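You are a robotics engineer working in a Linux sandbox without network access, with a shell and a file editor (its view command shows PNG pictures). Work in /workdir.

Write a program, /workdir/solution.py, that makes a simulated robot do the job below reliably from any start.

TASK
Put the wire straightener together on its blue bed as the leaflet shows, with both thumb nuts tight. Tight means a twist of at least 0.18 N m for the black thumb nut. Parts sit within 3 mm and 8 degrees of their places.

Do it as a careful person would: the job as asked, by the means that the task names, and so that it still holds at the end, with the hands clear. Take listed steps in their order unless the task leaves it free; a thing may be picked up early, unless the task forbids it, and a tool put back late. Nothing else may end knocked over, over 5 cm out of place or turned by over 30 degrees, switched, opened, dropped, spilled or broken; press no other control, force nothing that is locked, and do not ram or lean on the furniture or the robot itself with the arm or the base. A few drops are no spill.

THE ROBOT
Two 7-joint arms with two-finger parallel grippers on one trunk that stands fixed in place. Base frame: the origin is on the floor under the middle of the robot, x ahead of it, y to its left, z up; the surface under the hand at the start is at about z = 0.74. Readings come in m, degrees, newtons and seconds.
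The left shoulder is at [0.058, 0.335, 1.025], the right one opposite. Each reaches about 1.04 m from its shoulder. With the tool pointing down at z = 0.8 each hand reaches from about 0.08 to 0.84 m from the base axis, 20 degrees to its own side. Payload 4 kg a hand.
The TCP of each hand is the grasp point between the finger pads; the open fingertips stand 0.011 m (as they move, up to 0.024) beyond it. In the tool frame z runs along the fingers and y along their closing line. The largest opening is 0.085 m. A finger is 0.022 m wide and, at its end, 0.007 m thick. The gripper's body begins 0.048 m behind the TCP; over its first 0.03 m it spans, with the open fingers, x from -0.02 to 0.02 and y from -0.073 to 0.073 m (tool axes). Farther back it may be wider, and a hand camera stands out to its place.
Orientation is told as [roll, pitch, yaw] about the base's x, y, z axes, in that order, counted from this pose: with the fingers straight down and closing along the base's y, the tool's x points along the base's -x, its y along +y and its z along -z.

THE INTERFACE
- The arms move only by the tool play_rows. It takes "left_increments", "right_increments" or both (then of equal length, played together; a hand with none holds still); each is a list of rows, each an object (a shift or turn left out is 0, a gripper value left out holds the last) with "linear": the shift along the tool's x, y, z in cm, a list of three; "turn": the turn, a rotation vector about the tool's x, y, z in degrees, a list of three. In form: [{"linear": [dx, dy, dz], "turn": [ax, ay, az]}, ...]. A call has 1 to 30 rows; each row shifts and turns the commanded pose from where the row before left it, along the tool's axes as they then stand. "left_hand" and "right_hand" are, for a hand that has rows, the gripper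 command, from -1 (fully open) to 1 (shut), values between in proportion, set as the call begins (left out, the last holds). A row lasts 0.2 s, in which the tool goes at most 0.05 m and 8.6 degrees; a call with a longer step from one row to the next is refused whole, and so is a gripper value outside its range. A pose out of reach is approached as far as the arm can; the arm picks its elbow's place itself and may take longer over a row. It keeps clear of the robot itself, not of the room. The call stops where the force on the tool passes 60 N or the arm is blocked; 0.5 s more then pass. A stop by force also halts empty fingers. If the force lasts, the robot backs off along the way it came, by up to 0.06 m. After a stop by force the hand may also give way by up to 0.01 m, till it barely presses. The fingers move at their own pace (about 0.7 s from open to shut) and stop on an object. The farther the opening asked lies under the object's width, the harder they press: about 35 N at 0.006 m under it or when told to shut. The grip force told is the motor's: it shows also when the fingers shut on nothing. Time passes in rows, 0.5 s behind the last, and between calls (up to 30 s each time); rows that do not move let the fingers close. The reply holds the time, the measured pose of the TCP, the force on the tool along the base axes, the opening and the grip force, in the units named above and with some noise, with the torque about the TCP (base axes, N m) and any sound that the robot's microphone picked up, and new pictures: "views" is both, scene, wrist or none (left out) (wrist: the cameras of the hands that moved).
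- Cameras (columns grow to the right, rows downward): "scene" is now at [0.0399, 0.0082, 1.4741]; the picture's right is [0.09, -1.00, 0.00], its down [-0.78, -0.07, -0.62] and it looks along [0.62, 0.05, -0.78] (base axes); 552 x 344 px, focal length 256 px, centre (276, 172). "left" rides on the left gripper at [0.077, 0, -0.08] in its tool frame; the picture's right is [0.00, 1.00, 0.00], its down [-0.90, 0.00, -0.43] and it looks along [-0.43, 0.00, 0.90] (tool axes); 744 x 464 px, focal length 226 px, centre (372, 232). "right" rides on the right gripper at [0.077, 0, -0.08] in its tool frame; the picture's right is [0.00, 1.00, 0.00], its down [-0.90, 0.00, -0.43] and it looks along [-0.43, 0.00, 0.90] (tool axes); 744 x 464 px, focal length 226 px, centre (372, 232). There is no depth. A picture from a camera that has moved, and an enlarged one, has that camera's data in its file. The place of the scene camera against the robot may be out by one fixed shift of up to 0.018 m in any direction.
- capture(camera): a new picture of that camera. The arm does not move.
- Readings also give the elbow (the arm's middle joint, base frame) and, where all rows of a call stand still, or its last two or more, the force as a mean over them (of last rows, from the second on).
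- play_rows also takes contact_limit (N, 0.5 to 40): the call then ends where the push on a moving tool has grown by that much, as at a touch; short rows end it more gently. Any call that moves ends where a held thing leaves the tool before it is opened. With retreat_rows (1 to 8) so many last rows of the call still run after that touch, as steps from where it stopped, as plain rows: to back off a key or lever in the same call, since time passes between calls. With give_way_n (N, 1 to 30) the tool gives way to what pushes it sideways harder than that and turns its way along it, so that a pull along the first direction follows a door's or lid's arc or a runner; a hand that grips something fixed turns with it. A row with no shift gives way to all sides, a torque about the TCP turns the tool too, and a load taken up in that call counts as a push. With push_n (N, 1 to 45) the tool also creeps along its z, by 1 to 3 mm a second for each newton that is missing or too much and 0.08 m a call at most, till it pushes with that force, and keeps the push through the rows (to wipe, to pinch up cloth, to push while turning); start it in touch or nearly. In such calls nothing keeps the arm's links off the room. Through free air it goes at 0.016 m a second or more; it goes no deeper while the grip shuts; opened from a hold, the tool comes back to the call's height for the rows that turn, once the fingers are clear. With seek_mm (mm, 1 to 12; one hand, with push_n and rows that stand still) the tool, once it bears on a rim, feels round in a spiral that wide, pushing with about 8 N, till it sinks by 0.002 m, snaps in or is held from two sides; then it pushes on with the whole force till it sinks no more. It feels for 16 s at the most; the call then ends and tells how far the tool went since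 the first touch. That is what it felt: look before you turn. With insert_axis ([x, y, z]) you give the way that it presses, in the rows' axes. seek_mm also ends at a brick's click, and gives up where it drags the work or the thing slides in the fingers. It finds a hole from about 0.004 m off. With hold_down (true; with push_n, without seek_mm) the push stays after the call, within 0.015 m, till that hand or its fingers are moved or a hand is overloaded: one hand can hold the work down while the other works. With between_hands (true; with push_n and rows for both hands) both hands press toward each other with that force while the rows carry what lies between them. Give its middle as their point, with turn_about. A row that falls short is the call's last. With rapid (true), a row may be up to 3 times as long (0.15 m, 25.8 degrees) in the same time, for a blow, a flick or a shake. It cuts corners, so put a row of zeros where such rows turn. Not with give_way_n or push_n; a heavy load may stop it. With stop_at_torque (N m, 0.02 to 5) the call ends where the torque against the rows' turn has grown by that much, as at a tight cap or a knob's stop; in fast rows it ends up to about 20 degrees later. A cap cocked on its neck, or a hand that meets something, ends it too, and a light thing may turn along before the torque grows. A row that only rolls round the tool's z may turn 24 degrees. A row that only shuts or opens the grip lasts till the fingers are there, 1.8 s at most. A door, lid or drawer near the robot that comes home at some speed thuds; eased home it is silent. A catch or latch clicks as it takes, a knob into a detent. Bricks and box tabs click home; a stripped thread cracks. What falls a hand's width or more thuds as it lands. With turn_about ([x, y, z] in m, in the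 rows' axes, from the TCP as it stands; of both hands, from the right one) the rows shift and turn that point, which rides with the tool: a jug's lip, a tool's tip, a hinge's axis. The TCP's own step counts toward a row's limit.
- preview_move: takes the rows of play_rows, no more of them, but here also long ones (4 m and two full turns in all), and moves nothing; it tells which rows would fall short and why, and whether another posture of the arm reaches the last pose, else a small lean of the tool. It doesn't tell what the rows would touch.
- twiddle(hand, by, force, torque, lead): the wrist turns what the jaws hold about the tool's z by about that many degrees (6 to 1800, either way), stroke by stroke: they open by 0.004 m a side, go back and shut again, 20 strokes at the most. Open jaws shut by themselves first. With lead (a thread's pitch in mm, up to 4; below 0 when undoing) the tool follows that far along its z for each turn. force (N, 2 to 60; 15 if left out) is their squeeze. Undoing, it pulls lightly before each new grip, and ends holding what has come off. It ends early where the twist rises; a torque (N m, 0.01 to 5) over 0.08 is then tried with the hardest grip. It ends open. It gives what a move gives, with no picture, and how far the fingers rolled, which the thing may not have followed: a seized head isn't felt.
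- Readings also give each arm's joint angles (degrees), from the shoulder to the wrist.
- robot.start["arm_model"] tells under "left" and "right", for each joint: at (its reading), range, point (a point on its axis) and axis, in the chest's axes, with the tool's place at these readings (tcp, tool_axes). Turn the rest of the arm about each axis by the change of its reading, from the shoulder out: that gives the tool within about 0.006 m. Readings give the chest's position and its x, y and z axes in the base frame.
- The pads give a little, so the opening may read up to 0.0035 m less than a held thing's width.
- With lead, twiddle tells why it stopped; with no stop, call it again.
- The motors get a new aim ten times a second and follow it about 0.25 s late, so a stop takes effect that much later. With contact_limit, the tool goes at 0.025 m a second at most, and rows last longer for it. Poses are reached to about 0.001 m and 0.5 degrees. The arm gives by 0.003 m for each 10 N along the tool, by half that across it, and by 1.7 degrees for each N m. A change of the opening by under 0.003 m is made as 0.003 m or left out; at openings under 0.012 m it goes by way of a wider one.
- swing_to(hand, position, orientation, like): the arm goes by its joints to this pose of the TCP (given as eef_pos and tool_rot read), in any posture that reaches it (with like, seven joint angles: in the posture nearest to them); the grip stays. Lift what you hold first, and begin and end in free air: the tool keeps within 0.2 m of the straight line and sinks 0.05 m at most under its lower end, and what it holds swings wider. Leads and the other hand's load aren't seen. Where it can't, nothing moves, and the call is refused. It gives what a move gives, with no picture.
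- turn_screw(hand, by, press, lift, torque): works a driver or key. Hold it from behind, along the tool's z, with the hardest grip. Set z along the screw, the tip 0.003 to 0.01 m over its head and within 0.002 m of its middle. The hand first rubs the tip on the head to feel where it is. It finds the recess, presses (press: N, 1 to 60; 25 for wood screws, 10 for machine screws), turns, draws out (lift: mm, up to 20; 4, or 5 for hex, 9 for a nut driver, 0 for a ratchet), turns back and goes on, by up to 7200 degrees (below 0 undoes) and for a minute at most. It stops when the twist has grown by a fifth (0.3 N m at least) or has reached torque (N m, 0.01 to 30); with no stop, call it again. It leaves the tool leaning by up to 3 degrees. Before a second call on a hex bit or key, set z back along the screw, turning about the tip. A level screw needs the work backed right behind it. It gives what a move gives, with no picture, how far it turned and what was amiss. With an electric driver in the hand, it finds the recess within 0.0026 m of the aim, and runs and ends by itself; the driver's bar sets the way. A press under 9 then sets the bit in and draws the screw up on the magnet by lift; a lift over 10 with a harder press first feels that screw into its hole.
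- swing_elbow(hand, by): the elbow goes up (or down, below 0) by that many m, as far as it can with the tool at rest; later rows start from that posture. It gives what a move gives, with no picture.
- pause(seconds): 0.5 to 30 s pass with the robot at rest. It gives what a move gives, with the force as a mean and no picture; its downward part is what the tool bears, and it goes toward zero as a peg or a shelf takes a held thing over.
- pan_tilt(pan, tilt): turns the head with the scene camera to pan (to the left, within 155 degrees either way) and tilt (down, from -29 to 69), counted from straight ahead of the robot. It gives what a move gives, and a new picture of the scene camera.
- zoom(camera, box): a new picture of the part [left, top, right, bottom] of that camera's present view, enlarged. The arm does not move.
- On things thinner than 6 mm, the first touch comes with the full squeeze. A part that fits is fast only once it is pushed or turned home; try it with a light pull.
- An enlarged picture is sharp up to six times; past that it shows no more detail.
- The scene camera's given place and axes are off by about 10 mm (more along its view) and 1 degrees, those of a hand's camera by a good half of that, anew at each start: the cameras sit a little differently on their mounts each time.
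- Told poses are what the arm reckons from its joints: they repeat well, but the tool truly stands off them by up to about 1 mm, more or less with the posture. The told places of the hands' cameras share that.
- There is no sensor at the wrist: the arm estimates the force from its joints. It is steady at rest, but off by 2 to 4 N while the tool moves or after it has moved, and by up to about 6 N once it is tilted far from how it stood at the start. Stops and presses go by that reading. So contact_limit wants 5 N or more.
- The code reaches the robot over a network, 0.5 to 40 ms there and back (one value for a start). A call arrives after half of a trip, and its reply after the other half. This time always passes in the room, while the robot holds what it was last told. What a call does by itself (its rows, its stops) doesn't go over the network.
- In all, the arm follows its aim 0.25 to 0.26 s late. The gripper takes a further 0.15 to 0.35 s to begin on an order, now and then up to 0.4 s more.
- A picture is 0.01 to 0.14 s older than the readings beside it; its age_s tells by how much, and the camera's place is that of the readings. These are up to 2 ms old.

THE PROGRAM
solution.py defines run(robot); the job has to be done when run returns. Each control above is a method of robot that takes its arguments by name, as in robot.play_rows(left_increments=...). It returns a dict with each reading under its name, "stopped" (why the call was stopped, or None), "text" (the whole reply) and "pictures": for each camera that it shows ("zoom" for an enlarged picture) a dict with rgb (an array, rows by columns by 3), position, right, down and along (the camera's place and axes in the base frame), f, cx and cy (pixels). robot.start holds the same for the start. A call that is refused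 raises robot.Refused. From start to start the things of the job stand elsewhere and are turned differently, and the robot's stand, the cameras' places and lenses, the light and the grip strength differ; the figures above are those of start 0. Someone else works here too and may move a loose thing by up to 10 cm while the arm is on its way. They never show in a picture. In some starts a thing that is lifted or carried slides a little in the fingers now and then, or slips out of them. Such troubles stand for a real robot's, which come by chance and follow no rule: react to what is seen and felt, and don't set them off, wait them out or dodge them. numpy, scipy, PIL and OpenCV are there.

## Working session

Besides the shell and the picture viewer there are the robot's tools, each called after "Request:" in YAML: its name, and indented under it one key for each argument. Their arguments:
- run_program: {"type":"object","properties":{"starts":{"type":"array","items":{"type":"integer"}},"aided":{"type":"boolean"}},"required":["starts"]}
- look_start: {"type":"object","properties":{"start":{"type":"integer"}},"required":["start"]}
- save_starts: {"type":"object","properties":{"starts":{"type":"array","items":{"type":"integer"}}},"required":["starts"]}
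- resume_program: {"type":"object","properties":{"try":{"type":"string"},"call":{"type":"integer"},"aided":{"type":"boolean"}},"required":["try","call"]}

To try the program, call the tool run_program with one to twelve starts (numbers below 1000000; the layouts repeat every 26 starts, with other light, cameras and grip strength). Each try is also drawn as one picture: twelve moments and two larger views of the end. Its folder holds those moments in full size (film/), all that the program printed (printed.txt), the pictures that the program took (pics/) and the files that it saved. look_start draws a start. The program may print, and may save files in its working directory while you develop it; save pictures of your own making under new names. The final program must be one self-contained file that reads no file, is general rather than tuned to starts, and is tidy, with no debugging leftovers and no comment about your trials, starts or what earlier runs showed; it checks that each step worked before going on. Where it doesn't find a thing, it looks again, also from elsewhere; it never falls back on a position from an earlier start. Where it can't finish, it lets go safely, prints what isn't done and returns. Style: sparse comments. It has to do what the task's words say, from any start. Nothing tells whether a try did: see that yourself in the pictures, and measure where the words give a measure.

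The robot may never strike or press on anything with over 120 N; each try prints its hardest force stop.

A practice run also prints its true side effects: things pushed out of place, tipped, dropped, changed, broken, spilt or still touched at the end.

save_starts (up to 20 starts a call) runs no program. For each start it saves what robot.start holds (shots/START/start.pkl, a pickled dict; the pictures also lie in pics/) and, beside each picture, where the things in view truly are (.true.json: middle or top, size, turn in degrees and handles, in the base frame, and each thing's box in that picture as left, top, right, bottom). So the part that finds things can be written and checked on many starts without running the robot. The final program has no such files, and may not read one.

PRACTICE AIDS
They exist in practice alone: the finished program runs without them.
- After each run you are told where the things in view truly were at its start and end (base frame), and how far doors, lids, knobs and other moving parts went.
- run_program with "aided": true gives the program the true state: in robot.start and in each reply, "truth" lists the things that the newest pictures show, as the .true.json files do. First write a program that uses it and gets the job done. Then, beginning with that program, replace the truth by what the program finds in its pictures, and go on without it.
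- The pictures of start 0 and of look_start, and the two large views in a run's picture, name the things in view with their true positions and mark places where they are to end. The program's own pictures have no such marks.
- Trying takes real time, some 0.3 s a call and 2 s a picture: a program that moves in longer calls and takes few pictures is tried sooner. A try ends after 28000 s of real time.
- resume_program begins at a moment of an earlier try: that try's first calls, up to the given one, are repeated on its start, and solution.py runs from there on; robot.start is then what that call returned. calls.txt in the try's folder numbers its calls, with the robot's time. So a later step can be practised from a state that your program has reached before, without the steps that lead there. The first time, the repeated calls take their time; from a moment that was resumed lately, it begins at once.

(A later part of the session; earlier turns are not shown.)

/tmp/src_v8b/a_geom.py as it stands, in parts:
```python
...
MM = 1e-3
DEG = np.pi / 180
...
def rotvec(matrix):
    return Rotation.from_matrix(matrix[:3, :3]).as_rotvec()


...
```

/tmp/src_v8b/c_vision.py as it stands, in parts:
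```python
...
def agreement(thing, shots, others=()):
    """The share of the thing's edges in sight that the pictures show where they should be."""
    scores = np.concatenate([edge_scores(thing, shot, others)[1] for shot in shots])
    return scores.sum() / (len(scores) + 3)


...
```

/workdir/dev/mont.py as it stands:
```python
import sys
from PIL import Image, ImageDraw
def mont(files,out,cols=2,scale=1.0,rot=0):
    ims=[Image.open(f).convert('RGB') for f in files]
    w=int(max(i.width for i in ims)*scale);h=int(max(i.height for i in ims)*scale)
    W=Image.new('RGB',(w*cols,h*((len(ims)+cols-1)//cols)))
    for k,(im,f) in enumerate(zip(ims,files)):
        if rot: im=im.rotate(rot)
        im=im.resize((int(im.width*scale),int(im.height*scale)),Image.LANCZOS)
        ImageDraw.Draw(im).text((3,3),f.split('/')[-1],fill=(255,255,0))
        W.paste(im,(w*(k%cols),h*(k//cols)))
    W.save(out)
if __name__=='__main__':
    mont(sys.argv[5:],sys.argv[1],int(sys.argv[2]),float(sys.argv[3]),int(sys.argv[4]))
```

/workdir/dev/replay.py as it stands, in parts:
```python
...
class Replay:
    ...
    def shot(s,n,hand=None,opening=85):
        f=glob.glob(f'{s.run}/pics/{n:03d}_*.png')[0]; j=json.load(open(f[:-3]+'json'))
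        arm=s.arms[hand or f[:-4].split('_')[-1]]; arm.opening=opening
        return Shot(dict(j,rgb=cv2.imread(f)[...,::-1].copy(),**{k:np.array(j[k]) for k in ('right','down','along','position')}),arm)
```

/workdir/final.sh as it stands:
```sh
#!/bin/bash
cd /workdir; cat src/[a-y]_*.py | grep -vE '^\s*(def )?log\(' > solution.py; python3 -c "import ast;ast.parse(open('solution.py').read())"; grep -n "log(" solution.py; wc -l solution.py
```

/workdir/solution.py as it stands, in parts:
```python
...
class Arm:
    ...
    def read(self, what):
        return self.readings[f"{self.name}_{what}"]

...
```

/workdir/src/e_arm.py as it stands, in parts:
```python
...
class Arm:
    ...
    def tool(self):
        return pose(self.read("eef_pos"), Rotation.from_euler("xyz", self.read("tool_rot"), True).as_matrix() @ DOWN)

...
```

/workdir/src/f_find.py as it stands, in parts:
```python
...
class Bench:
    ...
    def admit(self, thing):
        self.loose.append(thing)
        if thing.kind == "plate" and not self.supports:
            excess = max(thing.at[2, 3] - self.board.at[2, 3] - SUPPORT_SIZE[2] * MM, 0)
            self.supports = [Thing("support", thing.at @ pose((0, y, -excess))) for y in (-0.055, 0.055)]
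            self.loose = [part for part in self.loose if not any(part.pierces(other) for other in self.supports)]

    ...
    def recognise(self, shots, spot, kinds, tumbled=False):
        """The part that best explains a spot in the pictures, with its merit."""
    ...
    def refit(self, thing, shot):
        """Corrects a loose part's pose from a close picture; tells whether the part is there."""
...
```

View /tmp/m.png

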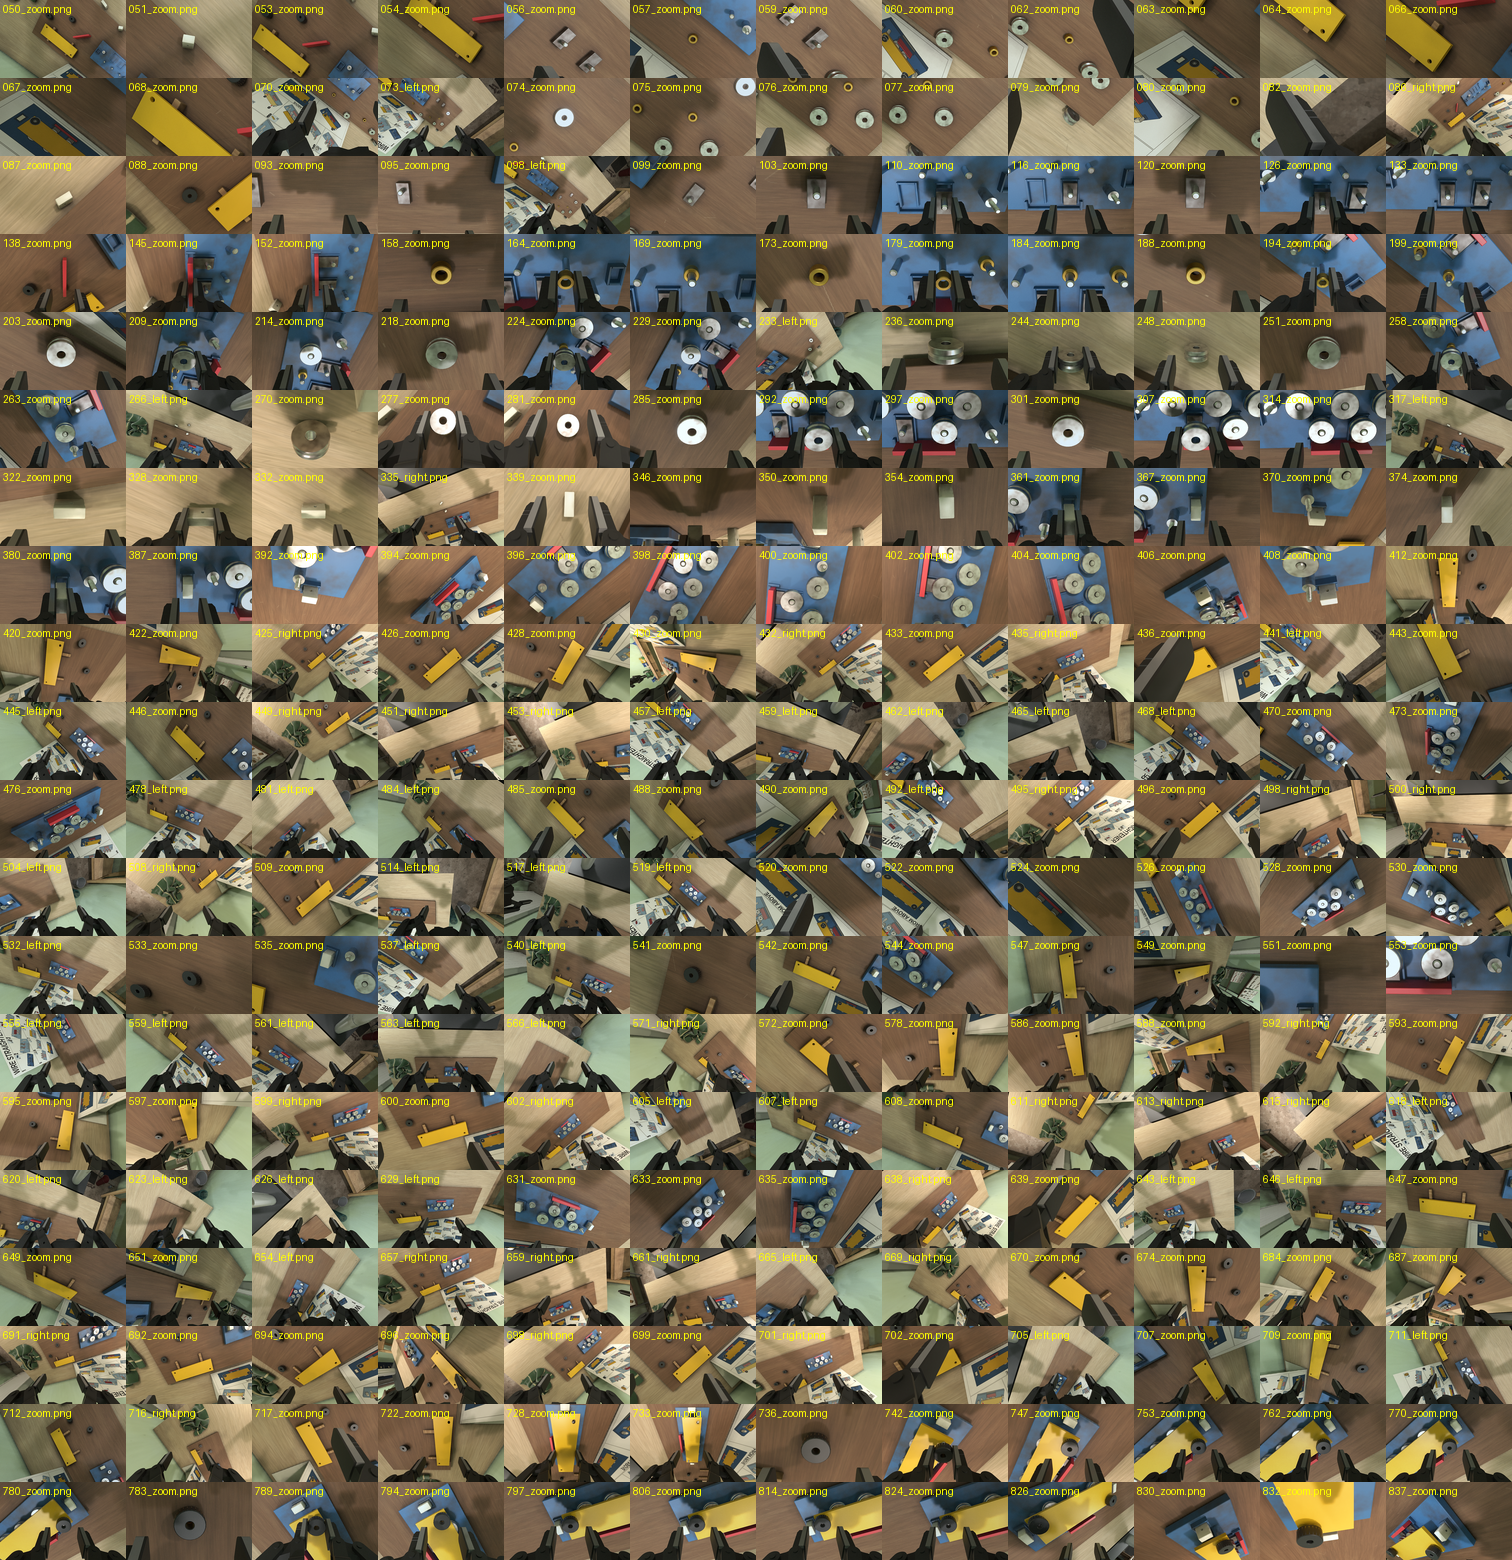

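```bash
cd /workdir; ls runs/042_start31/pics/*.png | awk -F/ '{print $NF}' | awk -F_ '$1>=44 && $1<=54' | tr '\n' ' '; cat > /tmp/r31.py <<'EOF'
from replay import *
np.set_printoptions(precision=1,suppress=True,linewidth=200)
R=Replay('/workdir/runs/042_start31'); B=R.B
print('board',B.board.at[:3,3]/MM)
z=R.shot(50,'left')
m,t=B.recognise([z],np.array([.7025,-.19,.764]),['plate']); print(m,t.centre/MM,rotvec(t.at)/DEG, agreement(t,[z],B.things))
B.admit(t); print('supports top',B.supports[0].at[2,3]/MM)
s=R.shot(412,'right',82)
print(B.refit(t,s), t.centre/MM, rotvec(t.at)/DEG, agreement(t,[s],B.things), 'tool', s.tool[:3,3]/MM)
B.loose=[]
for ns in ((420,422),(426,),(428,430),(433,)):
    shots=[R.shot(n,'right',68) for n in ns]
    for tumbled in (False,True)[:len(ns)]:
        m,u=B.recognise(shots,np.array([.72,-.185,.768]),['plate'],tumbled); print(ns,tumbled,round(m,2),u and u.centre/MM, u and rotvec(u.at)/DEG)
EOF
/tmp/py /tmp/r31.py; echo OLD; cp -r src /tmp/src_v9; cp /tmp/src_v8b/f_find.py src/f_find.py; /tmp/py /tmp/r31.py; cp /tmp/src_v9/f_find.py src/f_find.py
```

```text
045_zoom.png 048_left.png 049_zoom.png 050_zoom.png 051_zoom.png 053_zoom.png 054_zoom.png board [604.3 108.9 757.5]
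0.7857447470434235 [ 699.  -181.4  773.4] [ -0.1   0.  179.9] 0.7922275597360205
supports top 769.4567081998576
True [ 699.4 -179.   774.1] [ -0.1   0.1 180. ] 0.9061458299193134 tool [ 694.5 -171.   850. ]
(420, 422) False 0.85 [ 722.8 -179.8  774.6] [   0.     0.2 -179.9]
(420, 422) True 0.85 [ 722.8 -179.8  774.6] [ 0.3 -0.1  0.1]
(426,) False 0.69 [ 722.3 -178.8  774.4] [ 0.  -0.   0.2]
(428, 430) False 0.79 [ 722.9 -179.2  773.8] [  -0.     0.3 -179.8]
(428, 430) True 0.79 [ 722.9 -179.3  773.7] [  -0.5    0.5 -179.8]
(433,) False 0.91 [ 721.7 -178.5  774. ] [ 0.  -0.   0.1]
OLD
board [604.3 108.9 757.5]
0.5955164984783786 [ 694.4 -172.4  782.6] [ 0.1 -0.   0. ] 0.6083989647064177
supports top 779.5855090077893
True [ 699.8 -178.2  778.4] [ 0.1 -0.   0.1] 0.5207666844944123 tool [ 694.5 -171.   850. ]
(420, 422) False 0.0 None None
(420, 422) True 0.0 None None
(426,) False 0.0 None None
(428, 430) False 0.0 None None
(428, 430) True 0.0 None None
(433,) False 0.0 None None
```

```bash
cd /workdir; grep -vE "MEM|RSS" runs/038_start60/log.txt | grep -vE "^  (bed|shift|shut|in hand|short|seated|spot|twiddle|nut height)|^refit" | cut -c1-170; grep -E "^refit" runs/038_start60/log.txt | awk '$5<0.6' | tr '\n' ';'; cd runs/042_start73/pics;  python3 /workdir/dev/mont.py /tmp/m.png 12 0.17 0 $(ls *.png | awk -F_ '$1>=50' | head -168)
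```

```text
cal right [654.19, -39.67, 775.11] [-0.63, -4.19, -1.75]
cal left [655.99, -39.12, 775.15] [-2.35, 0.23, -8.23]
  blank [620.0, -163.0, 764.0]
  study 2 [470.0, -64.0, 747.0] block 0.19 block 0.6 109.39
survey 205.0 []
block (-22.6, -25, 0) t 241.9 at [464.0, -63.0, 747.0] left cost 16.51 False lean 19.0 0.0
  down [0.01, -0.2, 0.77] stopped in row 7 (left hand): 
block (-22.6, -25, 0) t 296.9 at [416.0, 16.0, 749.0] right cost 10.45 False lean 38.0 51.0
  MISSED [12.23, 1.21, 17.58] None
  study 2 [412.0, 19.0, 750.0] block 0.56 block 0.6 89.52
block (-22.6, -25, 0) t 384.6 at [414.0, 15.0, 750.0] right cost 10.38 False lean 50.0 39.0
block (-22.6, -25, 0) t 411.9 at [414.0, 15.0, 749.0] left cost 10.76 False lean 37.0 51.0
  down [-0.76, 0.19, 0.06] None
block (-22.6, -25, 0) t 459.1 at [387.0, -72.0, 752.0] right cost 0.85 True lean 0.0 0.0
block (-22.6, 25, 0) t 486.0 at [568.0, 102.0, 770.0] left cost 0.84 True lean 0.0 0.0
  GO left stopped in row 4 (left hand): the held thing left the tool; the commanded pose is now the measured one [-54.17, 102.32, 8.16] 96.26 [17.3, 48.3, -14.4, 76.5, 12
  LOST [576.2, 87.4, 824.7]
block (-22.6, 25, 0) t 510.2 at [569.0, 101.0, 770.0] left cost 1.62 True lean 0.0 0.0
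  GO left stopped in row 4 (left hand): the held thing left the tool; the commanded pose is now the measured one [-57.48, 108.82, 7.99] 124.76 [34.3, 47.2, 17.4, 78.8, -1
  LOST [572.6, 93.9, 824.4]
block (-22.6, 25, 0) t 544.2 at [573.0, 98.0, 770.0] right cost 2.27 True lean 0.0 0.0
bar (-45.2, 0, 0) t 572.2 at [786.0, -93.0, 770.0] left cost 2.14 True lean 30.0 29.0
spacer (17, -50, 0) t 600.2 at [757.0, -33.0, 762.0] right cost 2.0 True lean 10.0 9.0
spacer (17, 0, 0) t 631.6 at [678.0, 247.0, 762.0] left cost 1.43 True lean 0.0 0.0
spacer (17, 50, 0) t 665.9 at [697.0, 346.0, 762.0] left cost 0.83 True lean 0.0 0.0
  SEEK [-0.87, -0.21, 0.28] [-1.1, 1.0, 0.7] ft hand): it sank and bears again, or is
roller (17, -50, 10) t 698.1 at [800.0, 85.0, 764.0] left cost 1.58 True lean 20.0 19.0
  SEEK [-0.96, 0.21, -0.19] [0.5, 0.7, 1.0] ft hand): it sank and bears again, or is
roller (17, 0, 10) t 733.4 at [776.0, 251.0, 764.0] left cost 0.9 True lean 10.0 9.0
  GO left stopped in row 5 (left hand): the held thing left the tool; the commanded pose is now the measured one [85.89, 243.27, -12.84] 27.62 [0.0, 65.1, -21.4, 42.2, 12
  LOST [758.7, 207.7, 820.3]
roller (17, 0, 10) t 758.9 at [776.0, 246.0, 764.0] left cost 0.93 True lean 10.0 9.0
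roller (17, 50, 10) t 793.6 at [716.0, 389.0, 764.0] left cost 0.22 True lean 0.0 0.0
roller (-16.4, -25, 10) t 827.1 at [608.0, 169.0, 764.0] left cost 0.28 True lean 0.0 0.0
roller (-16.4, 25, 10) t 852.1 at [796.0, 323.0, 764.0] left cost 2.21 True lean 9.0 10.0
guide (0, -110, 0) t 881.6 at [586.0, -334.0, 772.0] right cost 0.05 True lean 0.0 0.0
  SLID? 0.6 0.72 0.75
guide (0, 110, 0) t 931.9 at [462.0, -129.0, 745.0] left cost 11.81 False lean 29.0 60.0
  down [0.92, -0.15, -0.6] None
guide (0, 110, 0) t 983.5 at [421.0, -1.0, 754.0] left cost 0.05 True lean 0.0 0.0
  SEEK [-1.88, 0.15, -0.26] [0.1, 2.2, 1.5] ft hand): it sank and bears again, or is
  REVIEW []
plate (0, 0, 26.5) t 1046.5 at [748.0, -330.0, 775.0] right cost 0.28 True lean 0.0 0.0
nut (-17, -81, 37.5) t 1083.9 at [612.0, -529.0, 747.0] right cost 26.47 False lean 0.0 0.0
  down [0.74, -0.07, -0.02] None
nut (-17, -81, 37.5) t 1121.6 at [679.0, -322.0, 762.0] right cost 0.31 True lean 0.0 0.0
  REVIEW []
nut (-17, -81, 37.5) t 1195.4 at [674.0, -182.0, 770.0] right cost 13.25 False lean 0.0 0.0
  down [0.46, -0.03, 0.19] None
nut (-17, -81, 37.5) t 1240.1 at [427.0, -81.0, 752.0] left cost 6.51 True lean 60.0 29.0
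  SEEK [-0.72, -2.23, 0.14] [-1.5, 3.4, 0.5] ft hand): it sank and bears again, or is
tighten right 0.0 1282.2
nut (17, 81, 37.5) t 1549.7 at [423.0, -1.0, 747.0] right cost 16.96 False lean 50.0 39.0
  down [-0.0, 0.09, -0.32] None
nut (17, 81, 37.5) t 1593.4 at [426.0, -80.0, 752.0] left cost 6.45 True lean 60.0 29.0
  GO left None [-1.95, 67.35, 19.76] 27.16 [42.0, 68.8, -58.2, 95.7, 89.0, 107.6, 175.5]
  SEEK [-0.4, -2.32, -0.6] [-2.5, 3.3, -2.1] ft hand): it sank and bears again, or is
tighten left 0.0 1647.8
  REVIEW []
END 1907.5
```

View /tmp/m.png

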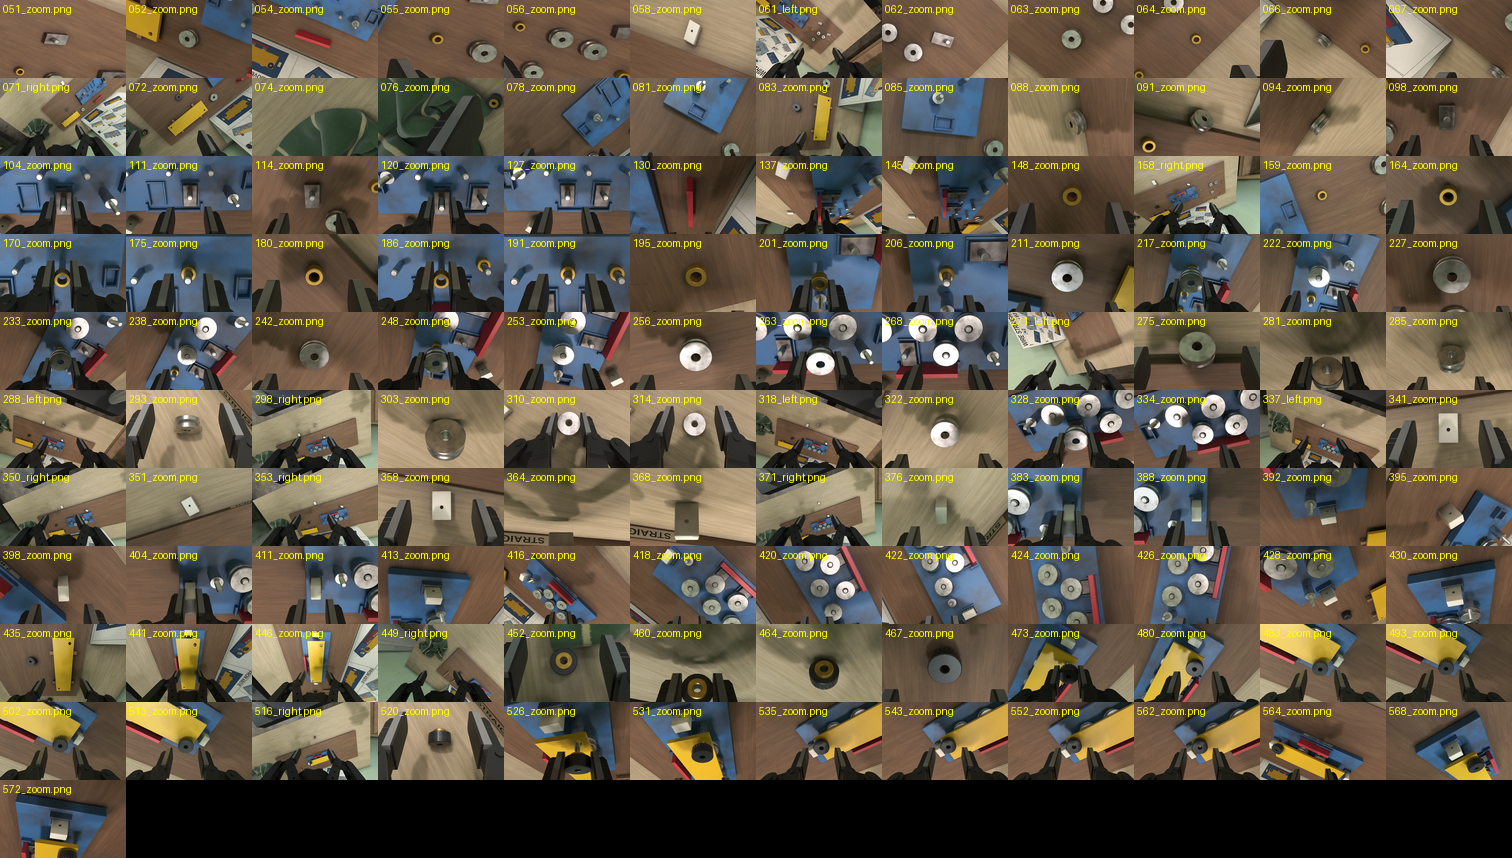

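```bash
cd /workdir; grep -vE "MEM|RSS" runs/038_start60/log.txt | awk '/^nut \(-17, -81, 37.5\) t 1083/{p=1} /^tighten right/{p=0} p' | cut -c1-150; cd runs/038_start60/pics; python3 - <<'EOF'
import glob,json
print([f[:-4] for f in sorted(glob.glob('*.png'))][-62:])
EOF
awk '$2>1083 && $2<1240' ../calls.txt | awk '{printf "%s:%s:%s ", $1,$2,$4}'; python3 /workdir/dev/mont.py /tmp/m.png 8 0.26 0 $(ls *.png | tail -56 | head -40)
```

```text
nut (-17, -81, 37.5) t 1083.9 at [612.0, -529.0, 747.0] right cost 26.47 False lean 0.0 0.0
refit nut 0.83 1.14 0.69
  shift [-0.06, -0.19, -0.01] 2.4 gap 3.5
  shut [-0.67, -0.24, -0.22] 25.2 26 [0.5, 0.5, 1.0] 31.8
  in hand 0.81 [0.65, -0.07, 0.02] [0.24, 0.86, -0.01]
  down [0.74, -0.07, -0.02] None
refit nut 0.64 1.68 0.82
nut (-17, -81, 37.5) t 1121.6 at [679.0, -322.0, 762.0] right cost 0.31 True lean 0.0 0.0
refit nut 0.64 0.61 0.68
  shift [-3.8, -0.29, 0.0] 0.01 gap 6.0
  shut [0.89, -0.37, -1.05] 25.2 26 [0.1, 2.2, 1.8] 31.6
  in hand 0.73 [0.54, 0.11, -0.03] [-1.17, -2.77, -0.05]
  bed 0.87 [0.07, 0.11, 0.0] 178
  short [0.24, 0.47, 1.36] [-1.0, 1.2, 6.8] gap 6.0 None
  bed 0.82 [-0.01, 0.16, 0.01] 214
  seated nut 0.16 0.0 [-6.07, -5.29, 0.89] [0.37, -0.12, -0.0]
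  bed 0.83 [-0.46, -0.5, 0.01] 99
  seated nut 0.19 0.0 [3.28, 4.66, -0.52] [0.12, 0.38, 0.0]
  bed 0.65 [0.9, 0.43, 0.0] 299
  seated nut 0.25 0.0 [-11.66, -2.1, 0.08] [0.33, -0.22, 0.0]
  spot [677.0, -182.0, 764.0] nut 0.64 0.49
  bed 0.8 [-0.47, 0.53, -0.01] 396
  seated bar 0.9 1.0 [0.48, -0.48, -0.0] [-0.12, -0.55, -0.0]
  bed 0.75 [0.53, 0.25, 0.03] 286
  seated guide 0.84 0.55 [-0.28, 0.14, 0.38] [1.26, -0.1, -1.15]
  bed 0.55 [-0.05, 0.26, -0.04] 259
  seated guide 0.87 0.59 [-0.17, 1.48, 0.16] [-1.83, 0.09, -0.81]
  REVIEW []
nut (-17, -81, 37.5) t 1195.4 at [674.0, -182.0, 770.0] right cost 13.25 False lean 0.0 0.0
refit nut 0.73 0.77 0.81
  shift [-1.42, -0.51, 0.06] 0.06 gap 6.0
  shut [-0.21, -0.26, 0.12] 24.8 26 [0.4, 0.3, 2.6] 31.4
  in hand 0.79 [0.7, -0.05, 0.03] [0.0, 0.06, -0.08]
  down [0.46, -0.03, 0.19] None
refit nut 0.7 1.16 0.81
nut (-17, -81, 37.5) t 1240.1 at [427.0, -81.0, 752.0] left cost 6.51 True lean 60.0 29.0
refit nut 0.79 1.65 0.88
  shift [2.26, 0.22, 0.01] 0.03 gap 6.0
  shut [-0.02, 0.67, -0.09] 25.2 26 [1.6, 0.1, 3.6] 31.8
  in hand 0.87 [-0.49, 0.5, -0.02] [0.4, -0.34, -0.23]
  bed 0.91 [0.33, 0.5, -0.0] 40
  short [0.38, 0.37, 4.44] [-0.8, 1.8, 2.5] gap 6.0 ft hand): the force on the tool changed 
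  SEEK [-0.72, -2.23, 0.14] [-1.5, 3.4, 0.5] ft hand): it sank and bears again, or is
  bed 0.88 [-0.26, 0.31, -0.02] 50
  seated nut 0.87 0.57 [-0.12, -1.37, -0.08] [-0.39, 0.02, -0.0]
['391_zoom', '393_zoom', '399_left', '402_zoom', '408_zoom', '413_zoom', '416_left', '419_zoom', '425_zoom', '431_zoom', '434_zoom', '436_zoom', '438_zoom', '440_zoom', '443_zoom', '445_zoom', '447_zoom', '449_zoom', '451_zoom', '454_zoom', '460_zoom', '466_zoom', '469_right', '473_zoom', '480_zoom', '484_zoom', '488_zoom', '494_zoom', '500_zoom', '502_zoom', '506_zoom', '509_left', '510_zoom', '512_zoom', '515_zoom', '518_zoom', '522_zoom', '529_zoom', '533_zoom', '536_right', '541_zoom', '547_zoom', '553_zoom', '558_zoom', '567_zoom', '576_zoom', '587_zoom', '590_right', '593_zoom', '599_zoom', '603_zoom', '606_right', '615_zoom', '621_zoom', '627_zoom', '630_zoom', '639_zoom', '647_zoom', '657_zoom', '659_zoom', '663_zoom', '667_zoom']
422:1083.9:play_rows 423:1084.0:capture 424:1101.4:play_rows 425:1102.5:play_rows 426:1102.5:zoom 427:1104.2:play_rows 428:1106.0:play_rows 429:1107.5:play_rows 430:1108.8:play_rows 431:1115.6:play_rows 432:1116.9:play_rows 433:1116.9:zoom 434:1119.2:play_rows 435:1120.3:play_rows 436:1121.6:play_rows 437:1121.7:zoom 438:1128.3:play_rows 439:1129.4:play_rows 440:1130.5:play_rows 441:1130.5:zoom 442:1132.2:play_rows 443:1134.2:play_rows 444:1135.5:play_rows 445:1136.8:play_rows 446:1140.3:play_rows 447:1140.3:zoom 448:1141.3:play_rows 449:1142.6:play_rows 450:1143.7:play_rows 451:1145.2:play_rows 452:1146.5:play_rows 453:1146.5:zoom 454:1150.3:play_rows 455:1150.3:zoom 456:1155.4:play_rows 457:1159.4:play_rows 458:1159.4:zoom 459:1162.3:play_rows 460:1164.2:play_rows 461:1164.2:capture 462:1164.5:zoom 463:1170.9:play_rows 464:1170.9:zoom 465:1175.8:play_rows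 466:1181.6:play_rows 467:1181.6:zoom 468:1187.9:play_rows 469:1195.4:play_rows 470:1195.4:zoom 471:1210.3:play_rows 472:1216.2:play_rows 473:1217.3:play_rows 474:1217.3:zoom 475:1219.1:play_rows 476:1220.6:play_rows 477:1222.5:play_rows 478:1223.6:play_rows 479:1229.0:play_rows 480:1229.0:zoom 481:1231.4:play_rows 482:1232.5:play_rows 483:1233.8:play_rows 484:1233.8:zoom 485:1238.8:play_rows 
```

View /tmp/m.png

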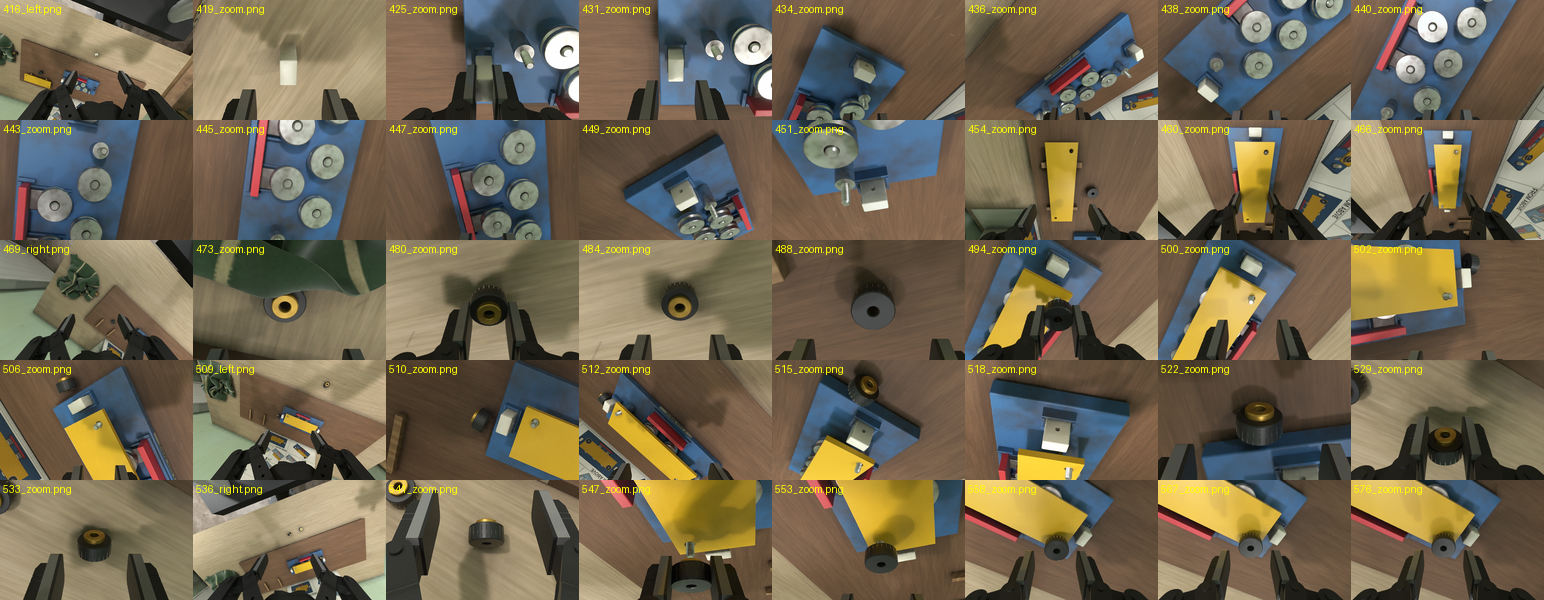

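```bash
cd /workdir && ./final.sh; awk 'length>120' solution.py | head; wc -l solution.py; python3 -c "import ast;ast.parse(open('solution.py').read())"; tail -30 solution.py; free -g; nproc
```

```text
396:        self.tone = cv2.GaussianBlur(np.log(self.rgb.astype(np.float32) + 16), (0, 0), 0.8)
2147 solution.py
2147 solution.py
                step = steps[0]
                attempts[step] += 1
                if attempts[step] > 20:
                    raise Trouble(f"a {step.kind} could not be fitted")
                if attempts[step] == 1:
                    for arm in self.arms:
                        arm.tried, arm.shortfalls = [], 0
                if step in self.seats:
                    self.tighten(step)
                else:
                    self.advance(step)

    def withdraw(self):
        if self.load:
            self.set_down()
        for arm in self.arms:
            self.park(arm)


def run(robot):
    job = Job(robot)
    try:
        job.assemble()
    except Exception as trouble:
        print("Stopped:", repr(trouble))
        print("Not fitted:", ", ".join(step.kind for step in STEPS if step not in job.seats) or "none")
        print("Nuts not tight:", len(POSTS) - len(job.tight))
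    else:
        print("The straightener is assembled and both nuts are tight.")
    job.withdraw()
               total        used        free      shared  buff/cache   available
Mem:               3           0           3           0           0           3
Swap:              0           0           0
2
```

Request:
run_program:
  starts: [54,57,26,30,32,33]

```text
start 54: the program ran to its end; ended at 1361 s after 411 calls; force stops 0; side effects: none; picture: runs/044_start54/film.png
truly, at the start (base frame, m): slide block middle [0.548, 0.253, 0.771], turned 162.0 degrees; white wire guide middle [0.417, -0.17, 0.746], turned 34.0 degrees; slide block middle [0.528, 0.356, 0.771], turned 48.0 degrees; white wire guide middle [0.484, -0.145, 0.773], turned 139.0 degrees; brass spacer middle [0.702, 0.236, 0.763], turned -171.0 degrees; brass spacer middle [0.686, 0.433, 0.763], turned 98.0 degrees; brass spacer middle [0.646, 0.286, 0.763], turned -99.0 degrees; grooved roller middle [0.708, 0.174, 0.765], turned -92.0 degrees; grooved roller middle [0.6, 0.346, 0.765], turned -83.0 degrees; grooved roller middle [0.751, 0.429, 0.765], turned -30.0 degrees; grooved roller middle [0.757, 0.361, 0.765], turned 156.0 degrees; grooved roller middle [0.694, 0.481, 0.765], turned -12.0 degrees; red setting bar middle [0.714, -0.073, 0.771], turned 10.0 degrees; yellow keeper plate middle [0.7, -0.23, 0.773], turned -90.0 degrees; black thumb nut middle [0.624, -0.221, 0.766], turned 58.0 degrees; black thumb nut middle [0.575, -0.252, 0.766], turned 127.0 degrees
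truly, at the end (base frame, m): slide block middle [0.583, 0.035, 0.788], turned -90.0 degrees; white wire guide middle [0.606, 0.17, 0.79], turned 90.0 degrees; slide block middle [0.581, 0.085, 0.788], turned -90.0 degrees; white wire guide middle [0.605, -0.05, 0.79], turned 89.0 degrees; brass spacer middle [0.622, 0.11, 0.78], turned 113.0 degrees; grooved roller middle [0.622, 0.01, 0.792], turned 134.0 degrees; grooved roller middle [0.589, 0.035, 0.792], turned -96.0 degrees; grooved roller middle [0.587, 0.086, 0.792], turned 17.0 degrees; grooved roller middle [0.622, 0.06, 0.792], turned 42.0 degrees; grooved roller middle [0.622, 0.11, 0.792], turned 165.0 degrees; red setting bar middle [0.559, 0.06, 0.788], turned 90.0 degrees; yellow keeper plate middle [0.606, 0.059, 0.804], turned -90.0 degrees; black thumb nut middle [0.622, 0.141, 0.815], turned -4.0 degrees; black thumb nut middle [0.588, -0.021, 0.815], turned 92.0 degrees; green cloth middle [0.592, -0.562, 0.759], its own corners [[0.69, -0.643, 0.741], [0.601, -0.503, 0.744], [0.635, -0.471, 0.758], [0.46, -0.664, 0.741]], 31% lying open
The straightener is assembled and both nuts are tight.

start 57: the program ran to its end; ended at 1574 s after 481 calls; force stops 0; side effects: none; picture: runs/044_start57/film.png
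truly, at the start (base frame, m): slide block middle [0.529, 0.31, 0.771], turned -90.0 degrees; white wire guide middle [0.456, 0.017, 0.773], turned 31.0 degrees; slide block middle [0.529, 0.375, 0.771], turned -90.0 degrees; white wire guide middle [0.424, -0.112, 0.75], turned -10.0 degrees; brass spacer middle [0.706, 0.144, 0.763], turned -85.0 degrees; brass spacer middle [0.707, 0.353, 0.763], turned -54.0 degrees; brass spacer middle [0.655, 0.434, 0.763], turned -2.0 degrees; grooved roller middle [0.748, 0.266, 0.765], turned 102.0 degrees; grooved roller middle [0.731, 0.431, 0.765], turned 62.0 degrees; grooved roller middle [0.557, 0.463, 0.765], turned -47.0 degrees; grooved roller middle [0.778, 0.506, 0.756], turned -94.0 degrees; grooved roller middle [0.68, 0.494, 0.765], turned 81.0 degrees; red setting bar middle [0.604, -0.105, 0.771], turned 137.0 degrees; yellow keeper plate middle [0.7, -0.18, 0.773], turned -90.0 degrees; black thumb nut middle [0.573, -0.186, 0.766], turned 66.0 degrees; black thumb nut middle [0.634, -0.281, 0.766], turned -134.0 degrees
truly, at the end (base frame, m): slide block middle [0.582, 0.085, 0.788], turned -90.0 degrees; white wire guide middle [0.605, 0.22, 0.79], turned 90.0 degrees; slide block middle [0.582, 0.135, 0.788], turned -90.0 degrees; white wire guide middle [0.605, 0.0, 0.79], turned -90.0 degrees; grooved roller middle [0.622, 0.06, 0.792], turned -2.0 degrees; grooved roller middle [0.589, 0.135, 0.792], turned 164.0 degrees; grooved roller middle [0.622, 0.11, 0.792], turned -63.0 degrees; grooved roller middle [0.589, 0.084, 0.792], turned -154.0 degrees; red setting bar middle [0.56, 0.11, 0.788], turned 90.0 degrees; yellow keeper plate middle [0.605, 0.109, 0.804], turned 90.0 degrees; black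 thumb nut middle [0.622, 0.191, 0.815], turned -3.0 degrees; black thumb nut middle [0.588, 0.029, 0.815], turned -138.0 degrees; green cloth middle [0.593, -0.512, 0.759], its own corners [[0.691, -0.592, 0.741], [0.601, -0.453, 0.744], [0.635, -0.421, 0.758], [0.461, -0.614, 0.741]], 31% lying open
The straightener is assembled and both nuts are tight.

start 26: the program ran to its end; ended at 1432 s after 437 calls; force stops 0; side effects: none; picture: runs/044_start26/film.png
truly, at the start (base frame, m): slide block middle [0.487, -0.133, 0.771], turned 35.0 degrees; white wire guide middle [0.533, -0.154, 0.773], turned 31.0 degrees; slide block middle [0.539, 0.257, 0.771], turned -144.0 degrees; white wire guide middle [0.524, -0.058, 0.773], turned -36.0 degrees; brass spacer middle [0.683, 0.225, 0.763], turned 75.0 degrees; brass spacer middle [0.565, 0.43, 0.763], turned -16.0 degrees; brass spacer middle [0.57, 0.383, 0.763], turned 136.0 degrees; grooved roller middle [0.706, 0.129, 0.765], turned -104.0 degrees; grooved roller middle [0.576, 0.335, 0.765], turned 3.0 degrees; grooved roller middle [0.66, 0.433, 0.765], turned 92.0 degrees; grooved roller middle [0.696, 0.331, 0.765], turned 156.0 degrees; grooved roller middle [0.724, 0.384, 0.765], turned -15.0 degrees; red setting bar middle [0.721, 0.033, 0.771], turned -161.0 degrees; yellow keeper plate middle [0.7, -0.28, 0.773], turned -90.0 degrees; black thumb nut middle [0.808, -0.334, 0.748], turned 75.0 degrees; black thumb nut middle [0.558, -0.4, 0.766], turned 163.0 degrees
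truly, at the end (base frame, m): slide block middle [0.581, -0.015, 0.788], turned -90.0 degrees; white wire guide middle [0.605, -0.1, 0.79], turned 88.0 degrees; slide block middle [0.582, 0.035, 0.788], turned -90.0 degrees; white wire guide middle [0.605, 0.12, 0.79], turned 91.0 degrees; brass spacer middle [0.622, -0.04, 0.78], turned 155.0 degrees; brass spacer middle [0.622, 0.06, 0.78], turned -2.0 degrees; brass spacer middle [0.622, 0.01, 0.78], turned -155.0 degrees; grooved roller middle [0.622, -0.04, 0.792], turned 152.0 degrees; grooved roller middle [0.622, 0.01, 0.792], turned 0.0 degrees; grooved roller middle [0.622, 0.06, 0.792], turned 72.0 degrees; grooved roller middle [0.587, -0.015, 0.792], turned 155.0 degrees; grooved roller middle [0.588, 0.035, 0.792], turned -30.0 degrees; red setting bar middle [0.559, 0.01, 0.788], turned -90.0 degrees; yellow keeper plate middle [0.604, 0.01, 0.804], turned -90.0 degrees; black thumb nut middle [0.622, 0.091, 0.815], turned -59.0 degrees; black thumb nut middle [0.588, -0.071, 0.815], turned 161.0 degrees
The straightener is assembled and both nuts are tight.

start 30: the program ran to its end; ended at 2268 s after 592 calls; force stops 0; side effects: none; picture: runs/044_start30/film.png
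truly, at the start (base frame, m): slide block middle [0.529, 0.21, 0.771], turned -90.0 degrees; white wire guide middle [0.437, -0.065, 0.755], turned 11.0 degrees; slide block middle [0.529, 0.275, 0.771], turned -90.0 degrees; white wire guide middle [0.474, -0.222, 0.773], turned 1.0 degrees; brass spacer middle [0.724, -0.105, 0.763], turned -6.0 degrees; brass spacer middle [0.57, 0.268, 0.763], turned 87.0 degrees; grooved roller middle [0.715, 0.101, 0.765], turned -75.0 degrees; grooved roller middle [0.745, 0.231, 0.765], turned -45.0 degrees; grooved roller middle [0.655, 0.375, 0.765], turned -113.0 degrees; grooved roller middle [0.732, 0.384, 0.765], turned -81.0 degrees; grooved roller middle [0.679, 0.23, 0.765], turned 178.0 degrees; red setting bar middle [0.764, -0.096, 0.771], turned -89.0 degrees; yellow keeper plate middle [0.7, -0.28, 0.773], turned -90.0 degrees; black thumb nut middle [0.69, -0.41, 0.766], turned 174.0 degrees; black thumb nut middle [0.64, -0.3, 0.766], turned 134.0 degrees; blue straightener bed middle [0.605, 0.01, 0.788], turned -90.0 degrees
truly, at the end (base frame, m): white wire guide middle [0.605, 0.12, 0.79], turned -90.0 degrees; white wire guide middle [0.605, -0.1, 0.79], turned -89.0 degrees; brass spacer middle [0.622, 0.06, 0.78], turned -99.0 degrees; grooved roller middle [0.622, -0.04, 0.792], turned 105.0 degrees; grooved roller middle [0.622, 0.01, 0.792], turned -32.0 degrees; grooved roller middle [0.589, 0.034, 0.792], turned -9.0 degrees; grooved roller middle [0.623, 0.06, 0.792], turned 96.0 degrees; grooved roller middle [0.589, -0.015, 0.792], turned -166.0 degrees; red setting bar middle [0.559, 0.011, 0.788], turned -90.0 degrees; yellow keeper plate middle [0.605, 0.011, 0.804], turned 90.0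 degrees; black thumb nut middle [0.588, -0.071, 0.815], turned -97.0 degrees; black thumb nut middle [0.622, 0.091, 0.815], turned -25.0 degrees; green cloth middle [0.592, -0.612, 0.759], its own corners [[0.69, -0.693, 0.741], [0.601, -0.553, 0.744], [0.635, -0.521, 0.758], [0.46, -0.714, 0.741]], 31% lying open
The straightener is assembled and both nuts are tight.

start 32: the program ran to its end; ended at 1625 s after 504 calls; force stops 0; side effects: none; picture: runs/044_start32/film.png
truly, at the start (base frame, m): slide block middle [0.518, 0.101, 0.771], turned -170.0 degrees; white wire guide middle [0.406, -0.097, 0.746], turned -71.0 degrees; slide block middle [0.534, 0.263, 0.771], turned -82.0 degrees; white wire guide middle [0.498, -0.138, 0.773], turned 35.0 degrees; brass spacer middle [0.665, 0.274, 0.763], turned -4.0 degrees; brass spacer middle [0.675, 0.388, 0.763], turned -79.0 degrees; grooved roller middle [0.718, -0.054, 0.765], turned 24.0 degrees; grooved roller middle [0.602, 0.353, 0.765], turned 169.0 degrees; grooved roller middle [0.65, 0.205, 0.765], turned -134.0 degrees; grooved roller middle [0.57, 0.134, 0.765], turned -117.0 degrees; grooved roller middle [0.75, 0.287, 0.765], turned 158.0 degrees; red setting bar middle [0.727, -0.115, 0.771], turned 24.0 degrees; yellow keeper plate middle [0.7, -0.33, 0.773], turned -90.0 degrees; black thumb nut middle [0.776, -0.3, 0.752], turned 154.0 degrees; black thumb nut middle [0.627, -0.425, 0.766], turned -47.0 degrees; blue straightener bed middle [0.605, -0.04, 0.788], turned -90.0 degrees
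truly, at the end (base frame, m): white wire guide middle [0.605, 0.07, 0.79], turned 90.0 degrees; slide block middle [0.582, -0.014, 0.788], turned -90.0 degrees; white wire guide middle [0.606, -0.15, 0.79], turned 90.0 degrees; grooved roller middle [0.622, 0.011, 0.792], turned -178.0 degrees; grooved roller middle [0.589, -0.064, 0.792], turned -45.0 degrees; grooved roller middle [0.588, -0.014, 0.792], turned -84.0 degrees; red setting bar middle [0.56, -0.04, 0.788], turned 90.0 degrees; yellow keeper plate middle [0.606, -0.04, 0.804], turned 90.0 degrees; black thumb nut middle [0.622, 0.041, 0.815], turned -3.0 degrees; black thumb nut middle [0.588, -0.121, 0.815], turned -66.0 degrees; green cloth middle [0.593, -0.662, 0.759], its own corners [[0.691, -0.742, 0.741], [0.601, -0.603, 0.744], [0.635, -0.571, 0.758], [0.461, -0.764, 0.741]], 31% lying open
The straightener is assembled and both nuts are tight.

start 33: the program ran to its end; ended at 1371 s after 435 calls; force stops 0; side effects: none; picture: runs/044_start33/film.png
truly, at the start (base frame, m): slide block middle [0.593, 0.141, 0.771], turned -31.0 degrees; white wire guide middle [0.567, -0.057, 0.773], turned 165.0 degrees; slide block middle [0.579, 0.225, 0.771], turned -90.0 degrees; white wire guide middle [0.521, -0.243, 0.773], turned 74.0 degrees; brass spacer middle [0.779, 0.056, 0.763], turned -161.0 degrees; brass spacer middle [0.62, 0.345, 0.763], turned -26.0 degrees; brass spacer middle [0.814, 0.34, 0.763], turned 40.0 degrees; grooved roller middle [0.763, -0.12, 0.765], turned -51.0 degrees; grooved roller middle [0.668, 0.369, 0.765], turned -66.0 degrees; grooved roller middle [0.668, 0.305, 0.765], turned -84.0 degrees; grooved roller middle [0.803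, 0.293, 0.765], turned 129.0 degrees; grooved roller middle [0.766, 0.368, 0.765], turned 134.0 degrees; red setting bar middle [0.735, -0.21, 0.771], turned -5.0 degrees; yellow keeper plate middle [0.75, -0.33, 0.773], turned -90.0 degrees; black thumb nut middle [0.678, -0.375, 0.766], turned 37.0 degrees; black thumb nut middle [0.662, -0.449, 0.766], turned 44.0 degrees
truly, at the end (base frame, m): slide block middle [0.631, -0.065, 0.788], turned -90.0 degrees; white wire guide middle [0.655, 0.07, 0.79], turned 89.0 degrees; slide block middle [0.632, -0.015, 0.788], turned -90.0 degrees; white wire guide middle [0.655, -0.15, 0.79], turned 90.0 degrees; brass spacer middle [0.672, 0.01, 0.78], turned -14.0 degrees; grooved roller middle [0.637, -0.065, 0.792], turned 157.0 degrees; grooved roller middle [0.638, -0.016, 0.792], turned 136.0 degrees; red setting bar middle [0.609, -0.039, 0.788], turned -90.0 degrees; yellow keeper plate middle [0.655, -0.04, 0.804], turned -90.0 degrees; black thumb nut middle [0.638, -0.121, 0.815], turned 120.0 degrees; black thumb nut middle [0.672, 0.041, 0.815], turned -95.0 degrees; green cloth middle [0.643, -0.662, 0.759], its own corners [[0.741, -0.742, 0.741], [0.651, -0.603, 0.744], [0.685, -0.571, 0.758], [0.511, -0.764, 0.741]], 31% lying open
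The straightener is assembled and both nuts are tight.
```

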